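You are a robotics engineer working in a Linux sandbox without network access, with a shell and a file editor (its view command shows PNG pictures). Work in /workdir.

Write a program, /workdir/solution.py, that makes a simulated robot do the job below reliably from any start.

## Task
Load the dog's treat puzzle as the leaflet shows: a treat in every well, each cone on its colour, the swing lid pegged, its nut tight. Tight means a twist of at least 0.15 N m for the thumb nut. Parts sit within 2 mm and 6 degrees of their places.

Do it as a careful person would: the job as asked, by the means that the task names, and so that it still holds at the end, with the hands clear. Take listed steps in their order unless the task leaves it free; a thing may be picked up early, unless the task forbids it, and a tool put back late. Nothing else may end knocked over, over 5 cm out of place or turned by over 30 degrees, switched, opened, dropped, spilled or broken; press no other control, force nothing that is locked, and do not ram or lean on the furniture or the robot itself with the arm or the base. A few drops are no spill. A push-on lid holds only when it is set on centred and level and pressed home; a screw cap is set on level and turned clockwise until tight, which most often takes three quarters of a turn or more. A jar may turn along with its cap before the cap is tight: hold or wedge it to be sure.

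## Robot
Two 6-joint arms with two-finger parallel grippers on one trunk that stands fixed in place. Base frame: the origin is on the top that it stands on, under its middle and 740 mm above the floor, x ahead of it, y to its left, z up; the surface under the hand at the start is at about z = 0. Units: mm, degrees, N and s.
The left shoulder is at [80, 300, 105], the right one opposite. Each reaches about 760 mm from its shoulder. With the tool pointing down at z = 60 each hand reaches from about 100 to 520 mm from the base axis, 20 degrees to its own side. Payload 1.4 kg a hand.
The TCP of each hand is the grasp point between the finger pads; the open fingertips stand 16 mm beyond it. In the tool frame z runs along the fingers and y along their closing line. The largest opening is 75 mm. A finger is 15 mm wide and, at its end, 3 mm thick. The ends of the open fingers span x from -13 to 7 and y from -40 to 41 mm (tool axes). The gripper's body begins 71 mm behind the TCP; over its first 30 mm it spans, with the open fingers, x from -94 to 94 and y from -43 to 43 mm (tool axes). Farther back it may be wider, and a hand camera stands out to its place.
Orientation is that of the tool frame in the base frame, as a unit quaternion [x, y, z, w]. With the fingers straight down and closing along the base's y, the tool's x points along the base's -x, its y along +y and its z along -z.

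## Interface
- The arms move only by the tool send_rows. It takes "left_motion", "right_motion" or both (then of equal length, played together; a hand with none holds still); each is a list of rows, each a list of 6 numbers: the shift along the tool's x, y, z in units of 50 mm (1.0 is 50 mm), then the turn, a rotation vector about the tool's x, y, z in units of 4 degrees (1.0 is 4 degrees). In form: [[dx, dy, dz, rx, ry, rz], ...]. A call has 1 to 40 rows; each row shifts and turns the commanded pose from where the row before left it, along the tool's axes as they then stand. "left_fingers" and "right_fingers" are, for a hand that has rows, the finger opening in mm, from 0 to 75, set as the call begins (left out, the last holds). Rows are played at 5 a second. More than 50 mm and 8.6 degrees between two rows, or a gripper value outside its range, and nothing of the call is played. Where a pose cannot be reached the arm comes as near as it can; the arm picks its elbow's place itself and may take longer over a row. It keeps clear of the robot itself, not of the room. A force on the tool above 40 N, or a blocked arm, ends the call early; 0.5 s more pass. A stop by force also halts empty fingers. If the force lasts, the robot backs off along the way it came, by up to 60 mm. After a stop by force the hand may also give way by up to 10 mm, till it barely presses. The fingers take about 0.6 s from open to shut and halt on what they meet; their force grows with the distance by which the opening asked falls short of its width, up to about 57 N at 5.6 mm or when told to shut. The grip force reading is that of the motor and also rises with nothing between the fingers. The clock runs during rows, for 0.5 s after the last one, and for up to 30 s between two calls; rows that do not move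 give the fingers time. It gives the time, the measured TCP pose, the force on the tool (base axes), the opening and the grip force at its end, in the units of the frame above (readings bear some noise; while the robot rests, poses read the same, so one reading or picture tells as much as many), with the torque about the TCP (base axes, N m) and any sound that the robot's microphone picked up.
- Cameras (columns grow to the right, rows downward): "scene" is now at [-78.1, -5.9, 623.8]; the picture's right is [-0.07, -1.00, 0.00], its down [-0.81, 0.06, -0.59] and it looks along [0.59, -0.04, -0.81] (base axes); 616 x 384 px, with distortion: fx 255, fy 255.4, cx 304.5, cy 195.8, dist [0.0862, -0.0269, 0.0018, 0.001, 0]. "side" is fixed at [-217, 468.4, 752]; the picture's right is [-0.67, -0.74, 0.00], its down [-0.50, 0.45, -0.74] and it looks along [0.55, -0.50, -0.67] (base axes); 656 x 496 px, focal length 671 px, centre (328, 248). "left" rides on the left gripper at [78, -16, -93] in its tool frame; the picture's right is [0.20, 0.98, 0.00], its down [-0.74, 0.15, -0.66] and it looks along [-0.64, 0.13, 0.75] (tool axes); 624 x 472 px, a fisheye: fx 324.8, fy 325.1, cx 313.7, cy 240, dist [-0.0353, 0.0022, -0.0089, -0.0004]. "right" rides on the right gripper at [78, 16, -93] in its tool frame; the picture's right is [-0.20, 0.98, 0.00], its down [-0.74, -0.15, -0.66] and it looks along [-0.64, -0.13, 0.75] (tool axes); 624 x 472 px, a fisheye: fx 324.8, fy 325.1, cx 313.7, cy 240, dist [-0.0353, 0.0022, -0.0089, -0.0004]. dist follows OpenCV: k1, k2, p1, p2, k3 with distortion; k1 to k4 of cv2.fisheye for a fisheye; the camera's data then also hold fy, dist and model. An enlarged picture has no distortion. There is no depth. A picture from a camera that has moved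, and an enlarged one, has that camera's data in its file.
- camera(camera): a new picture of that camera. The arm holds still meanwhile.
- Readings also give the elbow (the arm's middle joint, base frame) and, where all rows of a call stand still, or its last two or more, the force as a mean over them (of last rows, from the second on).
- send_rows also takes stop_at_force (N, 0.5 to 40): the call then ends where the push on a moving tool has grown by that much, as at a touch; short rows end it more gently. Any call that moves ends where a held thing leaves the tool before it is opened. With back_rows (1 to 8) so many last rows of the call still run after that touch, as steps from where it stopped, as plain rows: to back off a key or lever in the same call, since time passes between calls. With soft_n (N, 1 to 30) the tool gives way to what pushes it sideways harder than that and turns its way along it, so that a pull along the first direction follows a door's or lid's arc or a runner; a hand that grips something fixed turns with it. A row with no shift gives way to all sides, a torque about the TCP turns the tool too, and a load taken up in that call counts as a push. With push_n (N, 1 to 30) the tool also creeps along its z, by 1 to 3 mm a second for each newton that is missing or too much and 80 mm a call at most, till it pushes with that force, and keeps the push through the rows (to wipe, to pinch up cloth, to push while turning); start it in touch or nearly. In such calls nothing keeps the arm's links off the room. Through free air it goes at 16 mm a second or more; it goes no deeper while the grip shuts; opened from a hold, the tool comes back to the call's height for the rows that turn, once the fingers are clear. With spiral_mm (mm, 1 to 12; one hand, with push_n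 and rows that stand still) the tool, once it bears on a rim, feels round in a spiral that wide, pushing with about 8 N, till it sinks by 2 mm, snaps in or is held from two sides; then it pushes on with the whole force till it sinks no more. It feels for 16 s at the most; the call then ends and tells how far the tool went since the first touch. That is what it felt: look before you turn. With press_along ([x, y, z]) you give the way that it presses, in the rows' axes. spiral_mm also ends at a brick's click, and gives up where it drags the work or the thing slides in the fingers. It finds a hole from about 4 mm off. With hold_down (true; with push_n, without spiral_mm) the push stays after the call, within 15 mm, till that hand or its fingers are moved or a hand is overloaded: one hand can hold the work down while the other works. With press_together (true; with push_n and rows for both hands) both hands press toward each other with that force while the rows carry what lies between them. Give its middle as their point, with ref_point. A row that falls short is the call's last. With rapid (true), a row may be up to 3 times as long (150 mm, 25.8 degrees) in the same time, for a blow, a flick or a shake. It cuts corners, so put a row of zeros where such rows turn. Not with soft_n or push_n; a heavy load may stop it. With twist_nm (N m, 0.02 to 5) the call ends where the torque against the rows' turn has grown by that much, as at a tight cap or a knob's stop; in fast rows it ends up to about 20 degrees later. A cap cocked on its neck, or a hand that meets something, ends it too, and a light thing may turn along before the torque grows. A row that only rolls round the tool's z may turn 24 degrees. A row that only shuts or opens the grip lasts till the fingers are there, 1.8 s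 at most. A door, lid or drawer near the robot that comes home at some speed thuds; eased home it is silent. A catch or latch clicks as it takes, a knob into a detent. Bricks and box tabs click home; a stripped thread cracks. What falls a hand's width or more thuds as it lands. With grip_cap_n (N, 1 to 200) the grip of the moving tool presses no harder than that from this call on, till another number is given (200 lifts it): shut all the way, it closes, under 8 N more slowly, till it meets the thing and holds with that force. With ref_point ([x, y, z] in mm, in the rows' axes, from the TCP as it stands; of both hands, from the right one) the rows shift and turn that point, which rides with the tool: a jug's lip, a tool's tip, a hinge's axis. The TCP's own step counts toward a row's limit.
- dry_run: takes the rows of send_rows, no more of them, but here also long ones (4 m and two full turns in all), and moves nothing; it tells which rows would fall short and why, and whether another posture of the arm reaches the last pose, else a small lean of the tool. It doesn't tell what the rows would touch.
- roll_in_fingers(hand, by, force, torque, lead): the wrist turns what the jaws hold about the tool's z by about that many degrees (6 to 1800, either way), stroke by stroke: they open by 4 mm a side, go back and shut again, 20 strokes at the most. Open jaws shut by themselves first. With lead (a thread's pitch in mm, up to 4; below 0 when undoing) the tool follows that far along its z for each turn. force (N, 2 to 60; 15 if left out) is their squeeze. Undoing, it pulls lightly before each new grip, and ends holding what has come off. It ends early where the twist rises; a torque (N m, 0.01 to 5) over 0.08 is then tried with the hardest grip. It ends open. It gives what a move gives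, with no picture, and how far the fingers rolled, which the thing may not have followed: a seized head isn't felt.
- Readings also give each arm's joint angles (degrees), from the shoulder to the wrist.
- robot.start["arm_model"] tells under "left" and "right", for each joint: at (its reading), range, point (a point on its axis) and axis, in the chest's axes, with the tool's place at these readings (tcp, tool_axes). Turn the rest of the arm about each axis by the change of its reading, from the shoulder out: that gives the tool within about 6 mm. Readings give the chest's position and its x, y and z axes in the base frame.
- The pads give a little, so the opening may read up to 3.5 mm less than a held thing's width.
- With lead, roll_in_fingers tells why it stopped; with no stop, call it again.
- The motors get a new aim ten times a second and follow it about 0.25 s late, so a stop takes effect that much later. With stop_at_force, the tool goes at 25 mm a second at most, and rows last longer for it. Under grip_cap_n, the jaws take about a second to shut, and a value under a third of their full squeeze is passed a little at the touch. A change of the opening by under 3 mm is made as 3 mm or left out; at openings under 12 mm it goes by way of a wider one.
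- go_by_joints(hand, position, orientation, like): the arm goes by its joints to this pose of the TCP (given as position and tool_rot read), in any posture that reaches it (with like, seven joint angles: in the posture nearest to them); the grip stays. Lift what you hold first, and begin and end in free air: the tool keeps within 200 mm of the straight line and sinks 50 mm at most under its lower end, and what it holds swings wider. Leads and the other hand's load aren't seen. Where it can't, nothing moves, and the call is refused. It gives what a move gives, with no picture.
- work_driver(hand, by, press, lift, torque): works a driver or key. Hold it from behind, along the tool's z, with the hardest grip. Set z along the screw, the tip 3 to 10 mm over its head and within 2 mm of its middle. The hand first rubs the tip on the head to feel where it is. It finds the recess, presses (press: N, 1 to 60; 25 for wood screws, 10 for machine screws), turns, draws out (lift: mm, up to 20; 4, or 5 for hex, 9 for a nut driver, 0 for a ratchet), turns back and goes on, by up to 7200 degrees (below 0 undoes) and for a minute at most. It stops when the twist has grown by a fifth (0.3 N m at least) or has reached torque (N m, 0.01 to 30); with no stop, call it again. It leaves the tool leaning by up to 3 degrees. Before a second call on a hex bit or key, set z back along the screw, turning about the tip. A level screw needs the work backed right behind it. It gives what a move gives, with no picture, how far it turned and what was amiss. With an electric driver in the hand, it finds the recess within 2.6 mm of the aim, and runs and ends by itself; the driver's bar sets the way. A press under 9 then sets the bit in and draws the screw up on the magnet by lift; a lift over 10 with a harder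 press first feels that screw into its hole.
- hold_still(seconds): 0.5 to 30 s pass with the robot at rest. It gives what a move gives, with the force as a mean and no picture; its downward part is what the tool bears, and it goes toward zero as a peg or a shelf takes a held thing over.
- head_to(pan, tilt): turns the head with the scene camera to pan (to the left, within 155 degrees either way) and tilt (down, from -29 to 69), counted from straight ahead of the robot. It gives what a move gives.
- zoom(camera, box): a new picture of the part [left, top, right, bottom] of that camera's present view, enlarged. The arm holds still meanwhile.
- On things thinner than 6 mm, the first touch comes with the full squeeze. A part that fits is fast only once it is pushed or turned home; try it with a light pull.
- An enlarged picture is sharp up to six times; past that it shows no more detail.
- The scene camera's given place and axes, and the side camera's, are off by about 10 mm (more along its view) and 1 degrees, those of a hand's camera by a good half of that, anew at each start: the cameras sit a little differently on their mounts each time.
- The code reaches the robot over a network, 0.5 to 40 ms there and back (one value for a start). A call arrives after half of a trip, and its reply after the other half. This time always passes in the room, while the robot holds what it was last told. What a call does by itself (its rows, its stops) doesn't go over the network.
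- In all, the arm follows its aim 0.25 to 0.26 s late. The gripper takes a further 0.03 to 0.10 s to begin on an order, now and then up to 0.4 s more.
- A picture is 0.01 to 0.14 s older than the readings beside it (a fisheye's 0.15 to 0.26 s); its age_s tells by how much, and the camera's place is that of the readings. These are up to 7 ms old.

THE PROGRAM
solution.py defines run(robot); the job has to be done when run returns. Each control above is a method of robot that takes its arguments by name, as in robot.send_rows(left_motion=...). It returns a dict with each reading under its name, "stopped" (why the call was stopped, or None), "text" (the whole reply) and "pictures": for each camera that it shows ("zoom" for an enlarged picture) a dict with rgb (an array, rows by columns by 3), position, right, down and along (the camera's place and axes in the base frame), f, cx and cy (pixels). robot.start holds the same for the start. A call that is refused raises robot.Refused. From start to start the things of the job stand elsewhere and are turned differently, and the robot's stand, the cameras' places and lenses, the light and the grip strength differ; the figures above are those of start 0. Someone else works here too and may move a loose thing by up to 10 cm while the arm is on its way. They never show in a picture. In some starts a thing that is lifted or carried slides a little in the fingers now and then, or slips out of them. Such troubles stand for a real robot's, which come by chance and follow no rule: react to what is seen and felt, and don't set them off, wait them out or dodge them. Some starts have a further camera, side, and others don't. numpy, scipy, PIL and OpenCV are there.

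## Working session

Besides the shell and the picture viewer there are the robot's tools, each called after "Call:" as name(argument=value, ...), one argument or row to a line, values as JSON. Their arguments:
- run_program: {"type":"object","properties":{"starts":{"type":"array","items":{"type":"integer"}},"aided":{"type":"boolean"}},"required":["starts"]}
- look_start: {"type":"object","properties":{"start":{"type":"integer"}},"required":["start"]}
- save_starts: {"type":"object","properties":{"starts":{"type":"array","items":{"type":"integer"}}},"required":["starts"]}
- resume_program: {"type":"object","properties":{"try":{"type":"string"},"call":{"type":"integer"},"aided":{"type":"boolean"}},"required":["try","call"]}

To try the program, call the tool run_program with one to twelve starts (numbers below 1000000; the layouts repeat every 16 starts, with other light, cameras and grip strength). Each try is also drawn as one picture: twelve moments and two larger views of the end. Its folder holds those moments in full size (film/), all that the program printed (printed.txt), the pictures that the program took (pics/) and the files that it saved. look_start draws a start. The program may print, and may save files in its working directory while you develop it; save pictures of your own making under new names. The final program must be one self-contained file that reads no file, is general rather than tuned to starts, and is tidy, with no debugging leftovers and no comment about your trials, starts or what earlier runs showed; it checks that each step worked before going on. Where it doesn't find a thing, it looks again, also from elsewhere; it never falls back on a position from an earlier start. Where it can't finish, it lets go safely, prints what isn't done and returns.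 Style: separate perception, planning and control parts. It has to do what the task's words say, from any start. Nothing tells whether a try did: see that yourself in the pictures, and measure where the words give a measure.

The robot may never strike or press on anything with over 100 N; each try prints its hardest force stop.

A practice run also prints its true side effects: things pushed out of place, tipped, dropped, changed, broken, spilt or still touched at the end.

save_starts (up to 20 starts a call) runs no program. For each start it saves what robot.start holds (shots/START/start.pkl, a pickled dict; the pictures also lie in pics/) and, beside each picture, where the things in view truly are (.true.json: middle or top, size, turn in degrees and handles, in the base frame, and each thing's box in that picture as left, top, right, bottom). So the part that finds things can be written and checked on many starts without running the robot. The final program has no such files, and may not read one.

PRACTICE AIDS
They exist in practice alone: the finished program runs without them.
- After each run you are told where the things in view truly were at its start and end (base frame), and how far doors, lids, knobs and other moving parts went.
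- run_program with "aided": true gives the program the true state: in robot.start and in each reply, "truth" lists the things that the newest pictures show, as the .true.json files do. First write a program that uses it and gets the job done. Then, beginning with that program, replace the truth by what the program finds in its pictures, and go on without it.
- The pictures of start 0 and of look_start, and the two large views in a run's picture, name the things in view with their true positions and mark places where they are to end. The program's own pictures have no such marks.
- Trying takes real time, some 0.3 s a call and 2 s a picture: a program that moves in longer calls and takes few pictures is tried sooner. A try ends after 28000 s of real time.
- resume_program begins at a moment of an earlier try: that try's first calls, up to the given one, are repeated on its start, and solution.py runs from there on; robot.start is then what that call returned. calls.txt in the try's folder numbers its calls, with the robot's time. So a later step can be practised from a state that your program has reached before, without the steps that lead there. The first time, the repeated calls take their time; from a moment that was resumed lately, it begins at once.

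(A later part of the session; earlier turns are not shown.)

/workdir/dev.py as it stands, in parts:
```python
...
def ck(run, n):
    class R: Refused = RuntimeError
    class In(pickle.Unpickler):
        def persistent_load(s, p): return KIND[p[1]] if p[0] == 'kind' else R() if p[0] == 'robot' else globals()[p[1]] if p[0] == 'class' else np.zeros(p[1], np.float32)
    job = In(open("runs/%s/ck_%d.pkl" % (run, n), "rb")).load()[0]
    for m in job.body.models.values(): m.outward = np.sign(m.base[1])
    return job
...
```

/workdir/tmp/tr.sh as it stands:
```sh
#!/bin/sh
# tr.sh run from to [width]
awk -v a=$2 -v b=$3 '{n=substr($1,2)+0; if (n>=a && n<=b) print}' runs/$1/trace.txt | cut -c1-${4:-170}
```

```bash
cd /workdir; tmp/tr.sh 036_start72 215 242 260; echo ......; tmp/tr.sh 036_start72 290 309 260
```

```text
[215 336s] dry_run | left hand would fall short: row 16, 17, 18, 19, 20 (row 16: the arm would meet the robot's body; short by 7.0 mm and 3.0 degrees; no clear posture reaches the last pose from here)
[216 336s] dry_run | left hand would fall short: row 14, 15, 16, 17 (row 14: the arm would meet the robot's body; short by 17.0 mm and 8.0 degrees; no clear posture reaches the last pose from here)
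[217 336s] dry_run | left hand would fall short: row 16, 17, 18, 19 (row 16: the arm would meet the robot's body; short by 16.0 mm and 4.0 degrees; no clear posture reaches the last pose from here)
[218 336s] dry_run | left hand would fall short: row 11 (row 11: the arm would meet the robot's body; short by 6.0 mm and 0.0 degrees; no clear posture reaches the last pose from here; it does with the tool turned by [14.0, 0.0, 5.0] degrees about the base axe
[219 336s] dry_run | left hand would fall short: row 13, 14, 15, 16, 17 (row 13: the arm would meet the robot's body; short by 3.0 mm and 1.0 degrees; no clear posture reaches the last pose from here)
[220 336s] dry_run | left hand would fall short: row 18, 19, 20, 21 (row 18: the arm would meet the robot's body; short by 22.0 mm and 9.0 degrees; no clear posture reaches the last pose from here)
[221 336s] dry_run | left hand would fall short: row 13, 14, 15, 16 (row 13: the arm would meet the robot's body; short by 4.0 mm and 2.0 degrees; no clear posture reaches the last pose from here)
[222 336s] dry_run | left hand would fall short: row 15, 16, 17, 18 (row 15: the arm would meet the robot's body; short by 19.0 mm and 5.0 degrees; no clear posture reaches the last pose from here)
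[223 336s] dry_run | left hand would fall short: row 12 (row 12: the arm would meet the robot's body; short by 9.0 mm and 0.0 degrees; no clear posture reaches the last pose from here; it does with the tool turned by [14.0, 0.0, 6.0] degrees about the base axe
[224 336s] dry_run | left hand would fall short: row 18, 19, 20, 21 (row 18: the arm would meet the robot's body; short by 19.0 mm and 6.0 degrees; no clear posture reaches the last pose from here)
[225 336s] dry_run | left hand would fall short: row 12, 13, 14, 15 (row 12: the arm would meet the robot's body; short by 18.0 mm and 8.0 degrees; no clear posture reaches the last pose from here)
[226 336s] dry_run | left hand would fall short: row 17, 18, 19, 20 (row 17: the arm would meet the robot's body; short by 8.0 mm and 2.0 degrees; no clear posture reaches the last pose from here)
[227 336s] dry_run | left hand would fall short: row 11 (row 11: the arm would meet the robot's body; short by 7.0 mm and 0.0 degrees; no clear posture reaches the last pose from here; it does with the tool turned by [14.0, 0.0, 5.0] degrees about the base axe
[228 336s] dry_run | left hand would fall short: row 16, 17, 18, 19 (row 16: the arm would meet the robot's body; short by 12.0 mm and 5.0 degrees; no clear posture reaches the last pose from here)
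[229 336s] dry_run | left hand would fall short: row 17, 18, 19, 20, 21 (row 17: the arm would meet the robot's body; short by 7.0 mm and 3.0 degrees; no clear posture reaches the last pose from here)
[230 336s] dry_run | left hand would fall short: row 14, 15, 16 (row 14: the arm would meet the robot's body; short by 18.0 mm and 7.0 degrees; no clear posture reaches the last pose from here)
[231 336s] dry_run | left hand would fall short: row 14, 15, 16 (row 14: the arm would meet the robot's body; short by 11.0 mm and 5.0 degrees; no clear posture reaches the last pose from here)
[232 336s] dry_run | left hand would fall short: row 12 (row 12: the arm would meet the robot's body; short by 9.0 mm and 0.0 degrees; no clear posture reaches the last pose from here; it does with the tool turned by [13.0, 0.0, 7.0] degrees about the base axe
[233 336s] dry_run | left hand would fall short: row 18, 19, 20, 21 (row 18: the arm would meet the robot's body; short by 15.0 mm and 6.0 degrees; no clear posture reaches the last pose from here)
[234 336s] dry_run | left hand would fall short: row 13, 14, 15, 16, 17 (row 13: the arm would meet the robot's body; short by 3.0 mm and 1.0 degrees; no clear posture reaches the last pose from here)
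[238 346s] settle [-1.5 -0.6  1.1  0.3  0.5  0.2] trim [-0.6 -1.3 -0.2 -0.2 -0.4 -0.3]
[239 346s] locate_resting treat q=1.00/108/1 [-1.6 -2.  -0.4  0.  -0.  -0. ] at [  4.9 224.    1.4] lean 0
[240 347s] send_rows | left hand out of reach, approached as far as the arm can: row 2 (row 2: the arm would meet the robot's body; short by 5.0 mm and 0.0 degrees) left joints allow a turn about the tool's z of: [20.0, 0.0]
[240 347s] SETBACK the left arm was stopped: out of reach
......
[290 377s] dry_run | left hand would fall short: row 13, 14, 15, 16, 17 (row 13: the arm would meet the robot's body; short by 3.0 mm and 2.0 degrees; no clear posture reaches the last pose from here)
[291 377s] dry_run | left hand would fall short: row 11 (row 11: the arm would meet the robot's body; short by 11.0 mm and 0.0 degrees; no clear posture reaches the last pose from here; it does with the tool turned by [14.0, 1.0, 5.0] degrees about the base ax
[292 377s] dry_run | left hand would fall short: row 18, 19, 20, 21 (row 18: the arm would meet the robot's body; short by 17.0 mm and 6.0 degrees; no clear posture reaches the last pose from here)
[293 377s] dry_run | left hand would fall short: row 13, 14, 15, 16, 17 (row 13: the arm would meet the robot's body; short by 3.0 mm and 1.0 degrees; no clear posture reaches the last pose from here)
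[294 377s] dry_run | left hand would fall short: row 10, 11, 12 (row 10: the arm would meet the robot's body; short by 16.0 mm and 4.0 degrees; no clear posture reaches the last pose from here; it does with the tool turned by [12.0, -3.0, 8.0] degrees about th
[295 377s] dry_run | left hand would fall short: row 16, 17, 18, 19 (row 16: the arm would meet the robot's body; short by 17.0 mm and 4.0 degrees; no clear posture reaches the last pose from here)
[296 377s] dry_run | left hand would fall short: row 13, 14, 15 (row 13: the arm would meet the robot's body; short by 13.0 mm and 7.0 degrees; no clear posture reaches the last pose from here)
[300 386s] settle [-0.1 -0.6  1.9  0.  -0.2 -0. ] trim [-0.   0.  -0.3  0.5  0.1  0. ]
[301 386s] locate_resting treat q=1.00/101/1 [-2.  -1.5  0.1  0.1  0.  -0. ] at [  4.2 224.5   1.5] lean 0
[303 389s] lower left 0.2 [-0.9 -0.7]
[304 396s] grip width 23.5 hold [-9.2  0.  19.3] tilt 40 q [145.  14. 133.  71. 100. -14.]
[305 396s] send_rows | left hand out of reach, approached as far as the arm can: row 2 (row 2: the arm would meet the robot's body; short by 7.0 mm and 0.0 degrees) left joints allow a turn about the tool's z of: [0.0, 0.0]
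[305 396s] SETBACK the left arm was stopped: out of reach
[306 397s] send_rows | left hand out of reach, approached as far as the arm can: row 1 (row 1: the arm would meet the robot's body; short by 6.0 mm and 2.0 degrees) left joints allow a turn about the tool's z of: [0.0, 0.0]
[306 397s] SETBACK the left arm was stopped: out of reach
[307 398s] send_rows | left hand out of reach, approached as far as the arm can: row 1 (row 1: the arm would meet the robot's body; short by 6.0 mm and 1.0 degrees) left joints allow a turn about the tool's z of: [0.0, 0.0]
[307 398s] SETBACK the left arm was stopped: out of reach
[308 399s] send_rows | left hand out of reach, approached as far as the arm can: row 1 (row 1: the arm would meet the robot's body; short by 6.0 mm and 2.0 degrees) left joints allow a turn about the tool's z of: [0.0, 0.0]
[308 399s] SETBACK the left arm was stopped: out of reach
[309 399s] send_rows | left hand out of reach, approached as far as the arm can: row 1 (row 1: the arm would meet the robot's body; short by 7.0 mm and 2.0 degrees) left joints allow a turn about the tool's z of: [0.0, 0.0]
[309 399s] SETBACK the left arm was stopped: out of reach
```

```bash
cd /workdir; tmp/tr.sh 036_start70 290 330 260; cat prog/b_puzzle.py
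```

```text
[290 463s] locate_held treat q=0.96/60/1 [-0.1 -0.   0.1 -0.  -0.4 -0. ]
[291 463s] locate_board q=0.87/431/1 [-0.  -0.5  0.5 -0.  -0.2 -0. ]
[295 468s] locate_board q=0.91/532/1 [-0.3  0.2  0.3  0.  -0.1  0.1]
[296 468s] well_is_filled 0.51 0.000 off [ 1.  -1.3]
[296 468s] inspect True
[296 468s] plan_move ==== right swing lid from [ 420.5 -355.8    4. ] to (0.0, 36.0) cost 1.5
[300 477s] locate_resting swing lid q=0.89/232/2 [ 0.1 -3.2 -0.3 -0.2 -0.  -0.4] at [ 420.6 -359.     3.7] lean 0
[304 484s] settle [-1.2 -0.1 -2.   0.   0.4 -0.1] trim [ 0.   0.  -0.1  0.2 -0.1  0. ]
[305 484s] locate_resting swing lid q=0.91/230/1 [ 1.  -0.1  0.3 -0.2 -0.   0.1] at [ 421.6 -359.2    4. ] lean 0
[307 486s] lower left 1.1 [-1.  -0.8]
[308 489s] grip width 44.7 hold [-0.8  0.  19.6] tilt 0 q [-16.  25.  97.  60.  91.  75.]
[313 497s] send_rows | right joints allow a turn about the tool's z of: [70.0, -170.0] stopped in row 13 (right hand): the held thing left the tool; the commanded pose is now the measured one
[313 497s] SETBACK the right arm was stopped: stopped in row 13 (right hand): the held thing left the tool; the commanded pose is now the measured one
[316 501s] locate_board q=0.82/672/1 [ 0.4 -0.4  0.   0.   0.  -0.1]
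[323 501s] survey swing lid(368,-157|0.0) thumb nut(149,-242|0.0) thumb nut(119,606|3.2|L89) peg(315,-438|0.0) peg(315,-376|0.0) spacer(350,-276|0.0) yellow cone(431,222|0.0) green cone(428,136|0.0) red cone(382,348|0.0)
# ======================================================================================================================
# The puzzle. A part's origin is the middle of its foot; the board's is the middle of its top.
# ======================================================================================================================

BOARD_SIZE, BOARD_TOP = (244.0, 156.0), 32.0
RINGS = {"red": (-75.0, -40.0), "yellow": (0.0, -40.0), "green": (75.0, -40.0)}
WELLS = (*RINGS.values(), (-48.0, 36.0), (48.0, 36.0))
WELL_RADIUS, WELL_DEPTH = 17.3, 22.5
STUD, STUD_HEIGHT = (0.0, 36.0), 33.0
THREAD_START, THREAD_PITCH = 30.0, 1.5
LID_SIZE = (220.0, 45.0)
PEG_HOLES = ((-90.0, 36.0), (90.0, 36.0))
PEG_SHANK, CONE_SPIGOT = 24.0, 7.5
TRAY_SIZE, TRAY_FLOOR, TRAY_RIM = (260.0, 240.0), 4.0, 12.0
LEAFLET_WIDTH = 400.0


def lathed(profile, sides=48, phase=0.0):
    angles = (np.arange(sides) + phase) * 2 * np.pi / sides
    return np.vstack([np.c_[r * np.cos(angles), r * np.sin(angles), np.full(sides, z)] for r, z in profile])


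def slab(length, width, corner, profile):
    """A rounded rectangle; the profile gives the inset at each height."""
    points = lathed([(corner - inset, z) for inset, z in profile], phase=0.5)
    points += np.sign(points) * [length / 2 - corner, width / 2 - corner, 0]
    return np.vstack([points, *(points[::3] * [share, 1, 1] for share in (0.2, 0.6))])


@dataclass(frozen=True, eq=False)
class Kind:
    name: str
    colour: str
    solids: tuple           # corners of its convex pieces, the body first
    circles: tuple = ()     # (x, y, z, radius, what lies inside) on its flat top; below 0: what lies outside
    height: float = 0.0
    width: float = 0.0      # between the fingers
    waist: float = 0.0      # height of the middle of the band that the fingers hold
    grip: float = 0.0       # height of the fingertips when they come from above
    squeeze: float = 25.0   # N
    period: float = 0.0     # turn after which it offers the fingers the same faces; 0 if it is round
    rests: tuple = (0,)     # leans at which it can come to rest

    @property
    def points(self):
        return np.vstack(self.solids)

    @property
    def body(self):
        """The kind without the shank or spigot that is out of sight when it stands in a hole."""
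        return self if self.period else replace(self, solids=self.solids[:1])

    def resting(self, lean):
        """Its pose at a lean, with its middle over the origin of the floor."""
        pose = about("y", lean) @ shift(0, 0, -self.height / 2)
        return shift(0, 0, -apply(pose, self.points)[:, 2].min()) @ pose


BOARD = Kind("board", "blue", (slab(*BOARD_SIZE, 24.5, [(2, -30), (0.2, -28.2), (0.2, -1.8), (2, 0)]),), (
    *((x, y, 0, radius, colour) for colour, (x, y) in RINGS.items() for radius in (27.46, -23.25)),
    *((x, y, 0, WELL_RADIUS, "hole") for x, y in WELLS),
    *((x, y, 0, 6.4, "hole") for x, y in PEG_HOLES)))
TREAT = Kind("treat", "brown", (lathed([(11.2, 0), (12.47, 2), (12.47, 13), (11.2, 15)]),),
             height=15, width=25, waist=7.5, grip=4.5, squeeze=5, rests=(0, 90))
LID = Kind("swing lid", "orange", (slab(*LID_SIZE, 11.5, [(0.5, 0), (0, 0.5), (0, 10.5), (0.5, 11)]),),
           ((-90, 0, 11, 7.0, "hole"), (0, 0, 11, 5.6, "hole"), (90, 0, 11, 7.0, "hole")),
           height=11, width=45, waist=5.5, grip=2.5, squeeze=35, period=180)
PEG = Kind("peg", "purple", (lathed([(11, PEG_SHANK), (11, 37.7), (8, 42)]), lathed([(4.5, 0), (5.9, 2), (5.9, PEG_SHANK)])),
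           height=42, width=22, waist=31, grip=26, rests=(0, 90))
SPACER = Kind("spacer", "black", (lathed([(16, 0), (16, 10)]),), height=10, width=32, waist=5, grip=2.5, rests=(0, 90))
NUT = Kind("thumb nut", "teal",
           (lathed([(20, 6), (20, 16)], 8, 0.5), lathed([(18.4, 16), (16, 21)], 8, 0.5), lathed([(12, 0), (12, 6)])),
           height=21, width=39.5, waist=11, grip=4, squeeze=45, period=45, rests=(0, 90, 180))
CONES = {colour: Kind(colour + " cone", colour,
                      (lathed([(22, CONE_SPIGOT), (21.6, 23), (19.5, 37.7), (12, 39.2), (4, 40)]),
                       lathed([(15, 0), (16.5, 1.5), (16.5, CONE_SPIGOT)])),
                      height=40, width=43, waist=19, grip=12, rests=(0, 90, 180)) for colour in RINGS}
PARTS = (TREAT, LID, PEG, SPACER, NUT, *CONES.values())


def levelled(board):
    return shift(*board[:2, 3], BOARD_TOP) @ about("z", yaw_of(board))


def aligned(kind, pose, like):
    """The same pose of a part, turned within its symmetry to be nearest to another."""
    turned = inv(pose) @ like
    angle = np.degrees(np.arctan2(turned[1, 0] - turned[0, 1], turned[0, 0] + turned[1, 1]))
    return pose @ about("z", angle - wrap(angle, kind.period) if kind.period else angle)


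@dataclass(eq=False)
class Thing:
    kind: Kind
    pose: np.ndarray
    doubt: float = 0.0      # counts against taking it

    @property
    def middle(self):
        return apply(self.pose, UP * self.kind.height / 2)

    @property
    def points(self):
        return apply(self.pose, self.kind.points)

    def kin(self, others, within):
        """Those of the others that are of its kind and near it."""
        return [other for other in others if other.kind is self.kind and norm((other.middle - self.middle)[:2]) < within]


@dataclass(eq=False)
class Place:
    """Where a part belongs, in the frame of the board."""
    kind: Kind
    xy: tuple
    seat: float         # height of the part's foot when it is home
    entry: float        # and where it may first touch on its way there
    leeway: float       # by which it may be off the middle as it goes in
    thread: float = 0.0     # by which it has then to be screwed down
    filled: bool = False

    @property
    def done(self):
        return self.filled and not self.thread

    @property
    def release(self):
        """The height at which the fingers let go. They don't fit into a well, so a treat falls the last bit."""
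        return 0.0 if self.kind is TREAT else self.seat

    def pose(self, board, z=None):
        return board @ shift(*self.xy, self.seat if z is None else z)

    def holds(self, pose, board):
        """Whether a part seen at this pose is home."""
        miss = gap(pose, self.pose(board))
        return norm(miss[:2]) < 3 and (self.kind is not LID or abs(miss[5]) < 5)


def leaflet_steps():
    """The places to be filled, step by step as the leaflet shows them."""
    lid, spacer = LID.height, LID.height + SPACER.height
    return [[Place(TREAT, xy, -WELL_DEPTH, -TREAT.grip, 0.7) for xy in WELLS],
            [Place(LID, STUD, 0, STUD_HEIGHT, 0.6)],
            [Place(PEG, xy, lid - PEG_SHANK, lid, 0.9) for xy in PEG_HOLES],
            [Place(SPACER, STUD, lid, STUD_HEIGHT, 0.6)],
            [Place(NUT, STUD, THREAD_START, STUD_HEIGHT, 0.6, thread=THREAD_START - spacer)],
            [Place(CONES[colour], xy, -CONE_SPIGOT, 0, 0.9) for colour, xy in RINGS.items()]]
```

```bash
cd /workdir; tmp/tr.sh 036_start70 323 366 220 | cut -c1-220 | head -40; cat tmp/t33.py; ls runs/036_start70 runs/036_start70/film; ls runs/036_start70/pics | sed -n '95,125p' | tr '\n' ' '
```

```text
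[323 501s] survey swing lid(368,-157|0.0) thumb nut(149,-242|0.0) thumb nut(119,606|3.2|L89) peg(315,-438|0.0) peg(315,-376|0.0) spacer(350,-276|0.0) yellow cone(431,222|0.0) green cone(428,136|0.0) red cone(382,348|0.0)
[366 572s] search swing lid(368,-157|0.0) thumb nut(149,-242|0.0) thumb nut(119,606|3.2|L89) peg(315,-438|0.0) peg(315,-376|0.0) spacer(350,-276|0.0) yellow cone(431,222|0.0) green cone(428,136|0.0) red cone(382,348|0.0)
[366 572s] SETBACK no swing lid is in sight and in reach
exec(open('dev.py').read())
ims=[]
for a in sys.argv[1:]:
    r,c=a.split(':'); im=np.array(Image.open(picfile('runs/'+r,int(c))+'.png').convert('RGB')); s=500/max(im.shape[:2]); ims.append(cv2.resize(im,None,fx=s,fy=s,interpolation=cv2.INTER_AREA))
sheet(ims,3)
runs/036_start70:
calls.txt
ck_128.pkl
ck_158.pkl
ck_180.pkl
ck_204.pkl
ck_234.pkl
ck_261.pkl
ck_296.pkl
ck_323.pkl
ck_376.pkl
ck_429.pkl
ck_482.pkl
ck_535.pkl
ck_588.pkl
ck_62.pkl
ck_641.pkl
ck_97.pkl
film
film.png
fits.pkl
pics
printed.txt
solution.py
trace.txt

runs/036_start70/film:
00_0s.png
01_72s.png
02_129s.png
03_263s.png
04_459s.png
05_566s.png
06_615s.png
07_731s.png
08_814s.png
09_891s.png
10_961s.png
11_1039s.png
132_zoom.json 132_zoom.png 141_zoom.json 141_zoom.png 142_left.json 142_left.png 149_zoom.json 149_zoom.png 150_left.json 150_left.png 154_left.json 154_left.png 155_zoom.json 155_zoom.png 158_left.json 158_left.png 159_zoom.json 159_zoom.png 165_zoom.json 165_zoom.png 175_zoom.json 175_zoom.png 176_left.json 176_left.png 182_zoom.json 182_zoom.png 183_left.json 183_left.png 187_left.json 187_left.png 188_zoom.json 
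```

```bash
cd /workdir; cat prog/c_perception.py
```

```text
# ======================================================================================================================
# Perception
# ======================================================================================================================

# hue, its tolerance, the least saturation and the usual one
COLOURS = {"blue": (212, 16, 0.22, 0.55), "red": (2, 11, 0.33, 0.75), "yellow": (46, 11, 0.48, 0.85),
           "green": (125, 32, 0.2, 0.62), "brown": (28, 8, 0.44, 0.6), "orange": (24, 9, 0.55, 0.87),
           "purple": (270, 28, 0.25, 0.62), "teal": (180, 14, 0.3, 0.78)}
CONTRASTS = {"red": (1, 0, -1), "yellow": (0.7, 0.3, -1), "green": (0, 1, -1)}
SAMPLE = 0.5        # pixels between the samples across an edge
MIRRORED = 0.45     # credit for an edge of the wrong colour, as a glossy flank mirrors what is around it

# How far a fit may stray from its guess: along x, y and z, and about them
UNKNOWN = (20, 20, 20, 4, 4, 10)
ON_LEVEL = (20, 20, 1.0, 0.15, 0.15, 10)
SEATED = (20, 20, 0.1, 0.05, 0.05, 30)
SQUARE = (20, 20, 1.5, 0.2, 0.2, 30)
LEANING = (20, 20, 4, 8, 8, 30)
GRIPPED = (1.5, 0.5, 1.0, 0.5, 1.0, 1.5)
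SLID = (6, 1, 6, 2, 12, 4)


class View:
    """A picture with its lens and its camera's pose."""

    def __init__(self, picture):
        self.image = np.asarray(picture["rgb"], np.float32)
        self.focal = np.array([picture["f"], picture.get("fy", picture["f"])], float)
        self.centre = np.array([picture["cx"], picture["cy"]]) - 0.5
        self.fisheye = picture.get("model") == "fisheye"
        self.distortion = picture.get("dist")
        self.pose = pose_of([picture["right"], picture["down"], picture["along"]], picture["position"])
        self.size = np.array(self.image.shape[1::-1])

    @property
    def eye(self):
        return self.pose[:3, 3]

    def _bend(self, xy):
        if self.distortion is None:
            return xy
        if self.fisheye:
            square = np.minimum(norm(xy), 1.45)[..., None] ** 2
            return xy * np.polyval([*self.distortion[3::-1], 1], square)
        k1, k2, p1, p2, k3 = self.distortion
        square = np.minimum(norm(xy) ** 2, 3)[..., None]
        return xy * np.polyval([k3, k2, k1, 1], square) + square * [p2, p1] + 2 * xy * (xy @ [p2, p1])[..., None]

    def pixels(self, points):
        local = (np.asarray(points, float) - self.eye) @ self.pose[:3, :3]
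        if self.fisheye:
            xy = unit(local[..., :2]) * np.arctan2(norm(local[..., :2]), local[..., 2])[..., None]
        else:
            xy = np.clip(local[..., :2] / np.maximum(local[..., 2:], 1e-6), -9, 9)
        return self._bend(xy) * self.focal + self.centre

    def rays(self, pixels):
        bent = (np.asarray(pixels, float) - self.centre) / self.focal
        xy = bent.copy()
        for _ in range(15):
            xy += 0.8 * (bent - self._bend(xy))
        depth = np.ones_like(xy[..., :1])
        if self.fisheye:
            xy, depth = unit(xy) * np.sin(norm(xy))[..., None], np.cos(norm(xy))[..., None]
        return unit(np.concatenate([xy, depth], -1)) @ self.pose[:3, :3].T

    def on_level(self, pixels, z):
        rays = self.rays(pixels)
        return self.eye + rays * ((z - self.eye[2]) / np.minimum(rays[..., 2:], -1e-3))

    def scale(self, point):
        """Pixels per mm at a point."""
        return self.focal[0] / norm(point - self.eye)

    def inside(self, pixels, border=5):
        return np.all((pixels > border) & (pixels < self.size - 1 - border), -1)

    def sample(self, pixels):
        at = pixels.astype(np.float32)
        return cv2.remap(self.image, at[..., 0], at[..., 1], cv2.INTER_LINEAR)

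    def cover(self, solids, grow=0):
        """The mask of what convex solids cover, grown by so many pixels."""
        mask = np.zeros(self.image.shape[:2], np.uint8)
        for solid in solids:
            cv2.fillConvexPoly(mask, cv2.convexHull(np.round(self.pixels(solid)).astype(np.int32)), 1)
        return cv2.dilate(mask, np.ones((2 * grow + 1,) * 2, np.uint8)) > 0


def hsv(rgb):
    return np.moveaxis(cv2.cvtColor(np.asarray(rgb, np.float32) / 255, cv2.COLOR_RGB2HSV), -1, 0)


def likeness(rgb, colour):
    """From 0 to 1, how much each pixel is of that colour."""
    hue, saturation, value = hsv(rgb)
    if colour == "black":
        return ramp(value, 0.36, 0.26) * ramp(value * saturation, 0.1, 0.06)
    middle, width, least, _ = COLOURS[colour]
    return (ramp(abs(wrap(hue - middle)), width + 3, width - 3) * ramp(saturation, least - 0.05, least + 0.05)
            * ramp(value, 0.04, 0.09))


# ---------------------------------------------------------------------------------------------- models fitted to edges

def ahead(rows, pixels):
    return np.roll(rows, -round(pixels / SAMPLE), axis=1)


def slope(rows):
    return gaussian_filter1d(rows, 0.85 / SAMPLE, axis=1, order=1) / SAMPLE


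def outline_strength(rows, colour):
    """How steep and how credible an edge from the colour out to anything else is, along each row of pixels."""
    if colour == "black":
        steep = slope(rows).mean(2)
        return steep, steep / (rows.mean(2) + 15) / 0.04, np.maximum(ramp(np.ptp(ahead(rows, -3), axis=2), 30, 18), MIRRORED)
    hue, saturation, value = hsv(gaussian_filter1d(rows, 0.8 / SAMPLE, axis=1))
    middle, _, _, usual = COLOURS[colour]
    off = abs(saturation * value / (value + 0.02) * np.exp(1j * np.radians(hue - middle)) / usual - 1)
    steep = norm(slope(rows))
    inner, outer = ahead(off, -2.5), ahead(off, 2.5)
    outermost = 0.4 + 0.6 * ramp(off[:, -4:].mean(1, keepdims=True) - outer, 0.3, 0.1)
    gate = ramp(outer - inner, 0.05, 0.2) * ramp(inner, 1.1, 0.85) * outermost
    return steep, steep / (rows.mean(2) + 25) / 0.04, np.maximum(gate, MIRRORED * (colour != "blue"))


def circle_strength(rows, colour, feature):
    """The same for an edge from a hole or a printed ring out to a top of the colour."""
    like = likeness(rows, colour)
    bright = rows[..., 2 if colour == "blue" else 0]
    if feature == "hole":
        steep, inner = slope(bright), like if colour == "blue" else np.ones_like(like)
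    else:
        steep, inner = -slope(rows @ np.float32(CONTRASTS[feature])), np.maximum(likeness(rows, feature), 0.6 * (1 - like))
    return steep, steep / (ahead(bright, 2.5) + 10) / 0.05, ahead(like, 2.5) * ahead(inner, -2)


def find_edges(view, pixels, normals, reach, strength):
    """How far along each normal the best edge lies, and what it counts for: 0 if there is none."""
    steps = np.arange(-reach - 4, reach + 4.01, SAMPLE)
    line = pixels[:, None] + normals[:, None] * steps[:, None]
    across = normals[:, None, ::-1] * [-0.8, 0.8]
    steep, contrast, gate = strength(sum(view.sample(line + k * across) for k in (-1, 0, 1)) / 3)
    before, after = ahead(steep, -SAMPLE), ahead(steep, SAMPLE)
    score = np.minimum(contrast, 1 + 0.03 * contrast) * gate * ((steep >= before) & (steep > after))
    score = score * (abs(steps) <= reach) * (1 - 0.4 * abs(steps) / reach)
    best = np.arange(len(pixels)), score.argmax(1)
    between = 0.5 * (before - after)[best] / np.minimum((before - 2 * steep + after)[best], -1e-6)
    return steps[best[1]] + SAMPLE * np.clip(between, -1, 1), (score[best] > 0.3) * np.where(gate[best] == MIRRORED, 0.7, 1)


def outline(view, pose, solids):
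    """Points on the outline of convex solids, each with a neighbour along it and one toward the inside."""
    eye, corners = apply(inv(pose), view.eye), np.vstack(solids)
    forward = unit(np.clip(eye, corners.min(0), corners.max(0)) - eye)
    right = unit(np.cross(np.eye(3)[abs(forward).argmin()], forward))

    def flat(points):
        local = (points - eye) @ np.array([right, np.cross(forward, right), forward]).T
        return np.float32(1000 * local[:, :2] / np.maximum(local[:, 2:], 1))

    hulls = [solid[cv2.convexHull(flat(solid), returnPoints=False).ravel()] for solid in solids]
    out = []
    for hull in hulls:
        loop = np.vstack([hull, hull[:1]])
        run = np.r_[0, np.cumsum(norm(np.diff(loop, axis=0)))]
        count = int(11 * np.sqrt(run[-1]))
        at = (np.arange(count) + 0.5) / count * run[-1]
        edge = np.searchsorted(run, at) - 1
        along = loop[edge + 1] - loop[edge]
        points = loop[edge] + along * ((at - run[edge]) / np.diff(run)[edge])[:, None]
        free = np.ones(count, bool)
        for other in (flat(other) for other in hulls if other is not hull):
            free &= [cv2.pointPolygonTest(other, point.tolist(), True) < -2 for point in flat(points)]
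        out.append(np.stack([points, points + 0.1 * unit(along), points + 0.02 * (hull.mean(0) - points)])[:, free])
    return np.concatenate(out, 1)


def circle(x, y, z, radius):
    """The same three sets of points for a circle; with a radius below 0 its outside counts as the inside."""
    out = lathed([(1, 0)], int(20 + abs(radius)))
    points = out * abs(radius) + [x, y, z]
    return np.stack([points, points + 0.1 * np.cross(UP, out), points - 0.1 * np.sign(radius) * out])


def match_edges(view, kind, pose, reach, hidden=None):
    """Model points with the pixel, normal and worth of the edge found for each, and how many were looked for."""
    groups = [(circle(*where), partial(circle_strength, colour=kind.colour, feature=feature))
              for *where, feature in kind.circles]
    if kind.solids:
        groups.append((outline(view, pose, kind.solids), partial(outline_strength, colour=kind.colour)))
    found, sought = [np.zeros((0, 8))], 0
    for points, strength in groups:
        pixels, along, inward = view.pixels(apply(pose, points))
        normals = unit((along - pixels)[:, ::-1] * [1, -1])
        normals *= np.sign(np.sum(normals * (pixels - inward), 1))[:, None]
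        seen = view.inside(pixels)
        if hidden is not None:
            seen[seen] = ~hidden[tuple(np.round(pixels[seen]).astype(int).T[::-1])]
        if seen.any():
            offset, worth = find_edges(view, pixels[seen], normals[seen], reach, strength)
            found.append(np.c_[points[0, seen], pixels[seen] + offset[:, None] * normals[seen], normals[seen], worth][worth > 0])
            sought += seen.sum()
    return np.vstack(found), sought


@dataclass
class Fit:
    pose: np.ndarray
    edges: float    # edge points that agree with the pose
    share: float    # their share of those looked for

    @property
    def merit(self):
        return self.share * np.sqrt(self.edges)


def fit(view, kind, guess, spread, reach, hidden=None, pivot=None):
    """Moves a model from the guess onto the picture's edges, looking for them up to reach mm away.

    The spreads hold for shifts along and turns about the axes of the pivot, by default the table's at its middle."""
    pivot = shift(Thing(kind, guess).middle) if pivot is None else pivot
    scale = view.scale(pivot[:3, 3])
    local, x = inv(pivot) @ guess, np.zeros(6)
    finest = max(2.5, 0.5 * scale)
    widest = max(finest, reach * scale)
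    for reach in np.geomspace(widest, finest, 3 + int(1.5 * np.log2(widest / finest))):
        found, sought = match_edges(view, kind, pivot @ nudge(x) @ local, reach, hidden)

        def misses(x):
            return np.sum((view.pixels(apply(pivot @ nudge(x) @ local, found[:, :3])) - found[:, 3:5]) * found[:, 5:7], 1)

        x, left = solve(misses, spread, scale=0.4 * reach, start=x, rounds=4)
    edges = found[abs(left) < max(0.8, 0.25 * scale), 7].sum()
    return Fit(pivot @ nudge(x) @ local, edges, edges / max(sought, 1))


def best_fit(view, kind, trials, hidden, pivot=None, least=0.55):
    """The pose from the best of the trials (guess, spread, reach); a later one has to be clearly better."""
    best = Fit(None, 0, 0.0)
    for trial in trials:
        result = fit(view, kind, *trial, hidden, pivot)
        best = result if result.merit > 1.1 * best.merit else best
        if best.share > 0.9 and best.edges >= 40:
            break
    return best.pose if best.share >= least and best.edges >= 25 else None


# ------------------------------------------------------------------------------------------------ searching the table

class Plan:
    """A picture as seen from above on one level, within a box (x from, x to, y from, y to)."""
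    CELL = 2.5

    def __init__(self, view, box, z):
        self.z = z
        self.x, self.y = np.meshgrid(np.arange(*box[:2], self.CELL), np.arange(*box[2:], self.CELL), indexing="ij")
        pixels = view.pixels(np.dstack([self.x, self.y, np.full_like(self.x, z)]))
        self.image, self.seen = view.sample(pixels), view.inside(pixels)

    def within(self, pose, size):
        local = apply(inv(pose), np.dstack([self.x, self.y, self.x * 0]))
        return np.all(abs(local[..., :2]) < np.divide(size, 2), -1)

    def search(self, layers, template, radius, yaws, allowed=True):
        """The pose at which template(u, v), one weight for each layer, scores best."""
        half = int(radius / self.CELL)
        grid = np.dstack(np.mgrid[-half:half + 1, -half:half + 1]) * self.CELL
        layers = [np.pad(np.float32(layer * self.seen), half) for layer in layers]
        best = None, -np.inf
        for yaw in yaws:
            weights = template(*np.moveaxis(grid @ about("z", yaw)[:2, :2], -1, 0))
            score = sum(cv2.matchTemplate(layer, np.float32(weight), cv2.TM_CCORR) for layer, weight in zip(layers, weights))
            at = np.unravel_index(np.where(allowed, score, -np.inf).argmax(), score.shape)
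            if score[at] > best[1]:
                best = shift(self.x[at], self.y[at], self.z) @ about("z", yaw), score[at]
        return best[0]


def search_board(view, box):
    plan = Plan(view, box, BOARD_TOP)
    blue, brightness = likeness(plan.image, "blue"), plan.image[..., 2]
    holes = blue * ramp(brightness / (cv2.morphologyEx(brightness, cv2.MORPH_CLOSE, np.ones((17, 17))) + 1), 0.8, 0.55)
    pale = (1 - blue) * ramp(plan.image[..., 0], 50, 90) * ramp(np.ptp(plan.image, axis=2) / (plan.image.max(2) + 1), 0.5, 0.4)

    def template(u, v):
        top = (abs(u) < BOARD_SIZE[0] / 2) & (abs(v) < BOARD_SIZE[1] / 2)
        wells = sum(np.hypot(u - x, v - y) < WELL_RADIUS for x, y in WELLS)
        lid = (abs(u) < 110) & (abs(v - STUD[1]) < 22)
        return [0.15 * top, -0.25 * top, wells, 0.3 * lid,
                *(5.0 * (abs(np.hypot(u - x, v - y) - 25.5) < 3.5) for x, y in RINGS.values())]

    amid_blue = cv2.dilate(cv2.blur(blue, (3, 3)), np.ones((21, 21)))
    layers = [blue, pale, holes, *(amid_blue * likeness(plan.image, colour) for colour in ("orange", *RINGS))]
    return plan.search([cv2.GaussianBlur(layer, (0, 0), 1) for layer in layers], template, 148, np.arange(0, 360, 6))


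def search_furniture(view, box, board):
    """The middle of the leaflet's foot, its x pointing away from the robot, and the two trays."""
    plan = Plan(view, box, TRAY_RIM / 2)
    light = cv2.GaussianBlur(np.log(plan.image.mean(2) + 15), (0, 0), 0.7)
    along_x, along_y = np.gradient(light)
    clear = ~plan.within(board @ shift(0, 0, -BOARD_TOP), np.add(BOARD_SIZE, 30))
    busy = ramp(np.hypot(along_x, along_y), 0.01, 0.06) * clear
    ink = clear * ramp(cv2.morphologyEx(light, cv2.MORPH_BLACKHAT, np.ones((9, 9))), 0.1, 0.4)
    pictured = clear * likeness(plan.image, "blue")

    def sheet(u, v):
        wide = abs(v) < LEAFLET_WIDTH / 2
        return [10.0 * wide * (abs(u) < 3), wide * (u > 10) * (u < 150) - 1.0 * wide * (u < 0) * (u > -25),
                wide * (u > 15) * (u < 130) * 0.5 - 2.0 * wide * (u < 5) * (u > -100)]

    leaflet = plan.search([ramp(along_x, 0.005, 0.04) * clear, ink, pictured], sheet, 250, np.arange(-20, 21, 2),
                          (plan.x > board[0, 3]) & (abs(plan.y) < 400))
    busy *= ~plan.within(leaflet @ shift(250, 0, 0), (510, LEAFLET_WIDTH + 150))

    def rim(u, v):
        out = np.maximum(abs(u) - TRAY_SIZE[0] / 2, abs(v) - TRAY_SIZE[1] / 2)
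        return [1.0 * (abs(out + 2) < 4) - 0.5 * (abs(abs(out + 2) - 13) < 4)]

    trays = []
    for _ in range(2):
        trays.append(plan.search([busy], rim, 200, np.arange(0, 180, 2), (plan.x > 150) & (plan.x < 520)))
        busy *= ~plan.within(trays[-1], np.add(TRAY_SIZE, 10))
    return leaflet, trays


def centroid(polygon):
    moments = cv2.moments(polygon)
    return np.float32([moments["m10"], moments["m01"]]) / moments["m00"]


def find_parts(view, kind, level):
    """For each patch with a kind's colour and size: the resting poses that may explain it, each with its agreement.

    level(point) is the height of the floor there."""
    mask = np.uint8(likeness(cv2.GaussianBlur(view.image, (0, 0), 1), kind.colour) > 0.5)
    _, labels, patches, centres = cv2.connectedComponentsWithStats(cv2.morphologyEx(mask, cv2.MORPH_OPEN, np.ones((3, 3))))
    found = []
    for label, (left, top, wide, high, area) in enumerate(patches):
        if label == 0 or area < 25 or not view.inside(np.array([[left, top], [left + wide, top + high]]), 0).all():
            continue
        rows, columns = np.nonzero(labels[top:top + high, left:left + wide] == label)
        hull = cv2.convexHull(np.float32(np.c_[columns + left, rows + top]))
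        spanned, floor = cv2.contourArea(hull) + 1, level(view.on_level(centres[label], kind.waist))
        if not 8 < np.ptp(view.on_level(hull[:, 0], floor + kind.waist), axis=0).max() < 2 * np.ptp(kind.points):
            continue
        readings = []
        for lean in kind.rests:
            rest, points = kind.resting(lean), (kind if lean else kind.body).points
            footprint = view.on_level(hull[:, 0], floor + apply(rest, points)[:, 2].mean())
            (x, y), (length, width), yaw = cv2.minAreaRect(np.float32(footprint[:, :2]))
            for spin in range(0, 360, 30) if lean == 90 else [yaw if length > width else yaw + 90]:
                pose = shift(x, y, floor) @ about("z", spin) @ rest
                expected = cv2.convexHull(np.float32(view.pixels(apply(pose, points))))
                offset = centroid(hull) - centroid(expected)
                overlap = cv2.intersectConvexConvex(expected + offset, hull)[0]
                pose = shift(np.subtract(*view.on_level([centroid(hull), centroid(expected)], floor + kind.waist))) @ pose
                agreement = overlap / (spanned + cv2.contourArea(expected) - overlap) * min(1, area / spanned)
                readings.append((agreement - 0.1 * bool(lean), pose))
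        readings.sort(key=lambda reading: -reading[0])
        if readings[0][0] > 0.4:
            found.append(readings)
    return found


def locate_board(view, guess, spread, hidden=False, cargo=()):
    """The board's pose, near the guess or else up to 150 mm from it; the cargo is the solids that stand on it."""
    def attempt(pose, reach):
        return fit(view, BOARD, pose, spread, reach, view.cover([apply(pose, solid) for solid in cargo], 3) | hidden)

    best = attempt(guess, 6)
    if best.share < 0.65 or best.edges < 80:
        x, y = guess[:2, 3]
        elsewhere = attempt(attempt(search_board(view, (x - 290, x + 290, y - 290, y + 290)), 10).pose, 3)
        best = max(best, attempt(best.pose, 3), elsewhere, key=lambda result: result.merit)
    return best.pose if best.share >= 0.45 and best.edges >= 60 else None


def locate_resting(view, kind, guesses, hidden):
    """A part that rests squarely in one of the guessed poses, or else leans on something."""
    if kind is NUT:
        guesses = [about_own_upright(guess, angle) for guess in guesses for angle in (0, 15, -15)]
    trials = [(guess, spread, kind.width / 4) for spread in (SQUARE, LEANING) for guess in guesses]
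    return best_fit(view, kind.body if kind is PEG and lean_of(guesses[0]) < 30 else kind, trials, hidden, least=0.6)


def lifted(view, thing):
    """The pose of a thing that seems sunk into the table, moved up along the line of sight."""
    sight = view.eye - thing.middle
    return shift(sight / sight[2] * max(0, -apply(thing.pose, thing.kind.body.points)[:, 2].min())) @ thing.pose


def about_own_upright(pose, angle):
    return moved(pose, np.r_[np.zeros(5), angle])


def locate_held(view, kind, guess, pinch, hidden):
    """A part between the fingers; it may have slid along them or swung about the pinch."""
    slides = [(0, 0, 0), (0, 5, 0), (5, 0, 0), (-5, 0, 0), (0, 0, 14), (0, 0, -14)]
    trials = [(pinch @ nudge([x, 0, z, 0, swing, 0]) @ inv(pinch) @ guess, SLID, 5) for x, z, swing in slides]
    return best_fit(view, kind, [(guess, GRIPPED, 2.5), *trials], hidden, pinch)


def locate_placed(view, place, board, hidden):
    """A part at or near its place, taken to be as low as its seat."""
    guesses = [place.pose(board) @ about("z", angle) for angle in ((0, 15, -15) if place.kind is NUT else [0])]
    return best_fit(view, place.kind.body, [(guess, SEATED, 5) for guess in guesses], hidden)


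def well_is_filled(view, place, board):
    """Whether there is as much brown in a well as one treat on its floor shows, and none over its rim."""
    mouth, rim, around = (view.cover([apply(place.pose(board, 0), lathed([(WELL_RADIUS + more, 0)]))]) for more in (0, 1.5, 4.5))
    red, _, blue = np.moveaxis(cv2.GaussianBlur(view.image, (0, 0), 1), -1, 0)
    brown = red > 1.3 * blue + 5
    return 0.25 < brown[mouth].mean() < 0.61 and brown[around & ~rim].mean() < 0.05


def lid_offset(view, place, board, hidden):
    """How far the lid's hole is off a peg's place, as the lid may have swung aside."""
    guess = board @ shift(*STUD, 0)
    around = view.cover([apply(place.pose(board, LID.height), lathed([(17, 0)]))])
    result = fit(view, replace(LID, solids=()), guess, (9, 9, 0.01, 0.01, 0.01, 0.01), 9, hidden | ~around)
    return gap(result.pose, guess)[:3] * (result.edges >= 10)


def find_fingertips(views, mount):
    """The pixels of the open fingertips, from pictures of one hand camera with different backgrounds."""
    brightest = np.max([cv2.GaussianBlur(view.image.max(2), (0, 0), 0.6) for view in views], 0)
    tool, fine, half = views[0].pose @ inv(mount), 4, 48
    tips = []
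    for side in (-1, 1):
        guess, beyond = views[0].pixels(apply(tool, [[0, side * 38.5, 16], [0, side * 38.5, 17]]))
        outward, corner = unit(beyond - guess), np.round(guess).astype(int) - half
        patch = brightest[corner[1]:corner[1] + 2 * half, corner[0]:corner[0] + 2 * half]
        patch = cv2.resize(patch, None, fx=fine, fy=fine, interpolation=cv2.INTER_CUBIC)
        _, labels, sizes, _ = cv2.connectedComponentsWithStats(np.uint8(patch < np.percentile(patch, [4, 75]).mean()))
        finger = (np.argwhere(labels == 1 + sizes[1:, 4].argmax())[:, ::-1] + 0.5) / fine - 0.5 + corner
        end = np.sort(finger @ outward)[-6:].mean()
        middle = finger[finger @ outward > end - 3].mean(0)
        tips.append(middle + outward * (end - middle @ outward))
    return np.array(tips)
```

```bash
cd /workdir; cat dev.py | head -70; cat > tmp/v1.py <<'E'
exec(open('dev.py').read())
c=ck('runs/036_start70',323)
print(type(c), dir(c) if not isinstance(c,dict) else c.keys())
E
PYTHONPATH=.:$PYTHONPATH python tmp/v1.py; ls runs/036_start70/pics | grep png | sed -n '118,135p' | tr '\n' ' '; grep -n "^31[3-9]\|^32[0-3]" runs/036_start70/calls.txt | cut -c1-120
```

```text
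import zlib, glob, json, pickle, sys, time
from PIL import Image
for _f in sorted(glob.glob('/workdir/prog/[a-z]_*.py')): exec(compile(open(_f).read(), _f, 'exec'))
np.set_printoptions(precision=2, suppress=True, linewidth=170)
def load(path):
    d = json.load(open(path + '.json')); d['rgb'] = np.array(Image.open(path + '.png').convert('RGB')); return View(d)
def dots(im, px, c, r=0):
    for p in np.reshape(px, (-1, 2)):
        if np.abs(p).max() < 5000: cv2.circle(im, tuple(np.round(p).astype(int).tolist()), r, c, -1)
def rect(T, size, n=40):
    t = np.linspace(-1, 1, n); o = np.ones(n)
    return apply(T, np.c_[np.r_[t, t, o, -o] * size[0] / 2, np.r_[o, -o, t, t] * size[1] / 2, np.zeros(4 * n)])
def sheet(ims, cols, name='tmp/m.png'):
    h = max(i.shape[0] for i in ims); w = max(i.shape[1] for i in ims); rows = -(-len(ims) // cols)
    out = np.zeros((rows * h, cols * w, 3), np.uint8)
    for k, i in enumerate(ims): out[k // cols * h:k // cols * h + i.shape[0], k % cols * w:k % cols * w + i.shape[1]] = i
    Image.fromarray(out).save(name)
NAMES = {'round dog treat': 'treat', 'locking peg': 'peg', 'spacer ring': 'spacer', 'red hiding cone': 'red cone', 'green hiding cone': 'green cone', 'yellow hiding cone': 'yellow cone'}
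KIND = {k.name: k for k in PARTS + (BOARD,)}
def fitview(run, f):
    v = load(picfile(run, f['call'])); v.pose = f['cam']; return v
def picfile(run, call):
    C = [int(l.split()[0]) for l in open(run + '/calls.txt') if l.split()[-1] in ('camera', 'zoom')]
    P = sorted((p[:-4] for p in glob.glob(run + '/pics/*.png') if '/000_' not in p), key=lambda p: int(p.split('/')[-1].split('_')[0]))
    return P[C[-len(P):].index(call)]
def fithidden(v, f): return None if f['hidden'] is None else np.unpackbits(np.frombuffer(zlib.decompress(f['hidden']),np.uint8))[:v.size.prod()].reshape(v.size[::-1]) > 0
def overlay(run, f, size=400, pose=None, crop=True):
    v = fitview(run, f); k = KIND[f['kind']]; k = replace(k, solids=k.solids[:f.get('nsolids', 9)]); pose = f['pose'] if pose is None else pose; hid = fithidden(v, f)
    pts = [circle(*c[:4])[0] for c in k.circles] + ([outline(v, pose, k.solids)[0]] if k.solids else [])
    px = v.pixels(apply(pose, np.vstack(pts))); im = np.clip(255 * (v.image / 255) ** .8, 0, 255).astype(np.uint8)
    c = np.clip((px.min(0) + px.max(0)) / 2, 0, v.size); h = min(max(np.ptp(px, axis=0).max() * .85, 30), 312) if crop else 312
    if not crop: c = v.size / 2
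    s = size / (2 * h); M = np.float32([[s, 0, size / 2 - s * c[0]], [0, s, size / 2 - s * c[1]]])
    im = cv2.warpAffine(im, M, (size, size), flags=cv2.INTER_CUBIC)
    if hid is not None:
        m = cv2.warpAffine(np.uint8(hid), M, (size, size)); im[(m > 0) & (cv2.erode(m, np.ones((3, 3))) == 0)] = (90, 90, 0)
    found, n = match_edges(v, k, pose, 3, hid)
    dots(im, (px - c) * s + size / 2, (255, 255, 255)); dots(im, (found[:, 3:5] - c) * s + size / 2, (0, 255, 0), 1)
    cv2.putText(im, '%d %s %.2f' % (f['call'], f['kind'], f['share']), (4, 14), 0, .45, (255, 255, 0), 1); return im
def fits(run): return pickle.load(open(run + '/fits.pkl', 'rb'))
def show(run, calls, cols=4, size=380, kind=None, crop=True):
    F = fits(run); ims = []
    for c in calls:
        c_f = [f for f in F if f['call'] == c and (kind is None or f['kind'] == kind)]
        c_f = [f for f in c_f if f['kind'] == c_f[-1]['kind']]
        ims.append(overlay(run, max(c_f, key=lambda f: f['share'] * f['edges']), size, crop=crop))
    sheet(ims, cols)
import io
def ck(run, n):
    class R: Refused = RuntimeError
    class In(pickle.Unpickler):
        def persistent_load(s, p): return KIND[p[1]] if p[0] == 'kind' else R() if p[0] == 'robot' else globals()[p[1]] if p[0] == 'class' else np.zeros(p[1], np.float32)
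    job = In(open("runs/%s/ck_%d.pkl" % (run, n), "rb")).load()[0]
    for m in job.body.models.values(): m.outward = np.sign(m.base[1])
    return job
def cks(run): return sorted(int(p.split('_')[-1][:-4]) for p in glob.glob('runs/%s/ck_*.pkl' % run))
371_zoom.png 372_zoom.png 373_zoom.png 374_zoom.png 377_left.png 379_left.png 381_left.png 383_left.png 385_left.png 387_left.png 390_left.png 392_left.png 395_right.png 397_right.png 399_right.png 401_right.png 403_right.png 406_right.png 313:313 496.7 s send_rows
314:314 501.3 s send_rows
315:315 501.3 s camera
316:316 501.4 s zoom
317:317 501.4 s camera
318:318 501.5 s zoom
319:319 501.6 s zoom
320:320 501.7 s zoom
321:321 501.8 s zoom
322:322 502.0 s zoom
323:323 502.1 s zoomTraceback (most recent call last):
  File "/workdir/tmp/v1.py", line 2, in <module>
    c=ck('runs/036_start70',323)
  File "<string>", line 53, in ck
FileNotFoundError: [Errno 2] No such file or directory: 'runs/runs/036_start70/ck_323.pkl'
```

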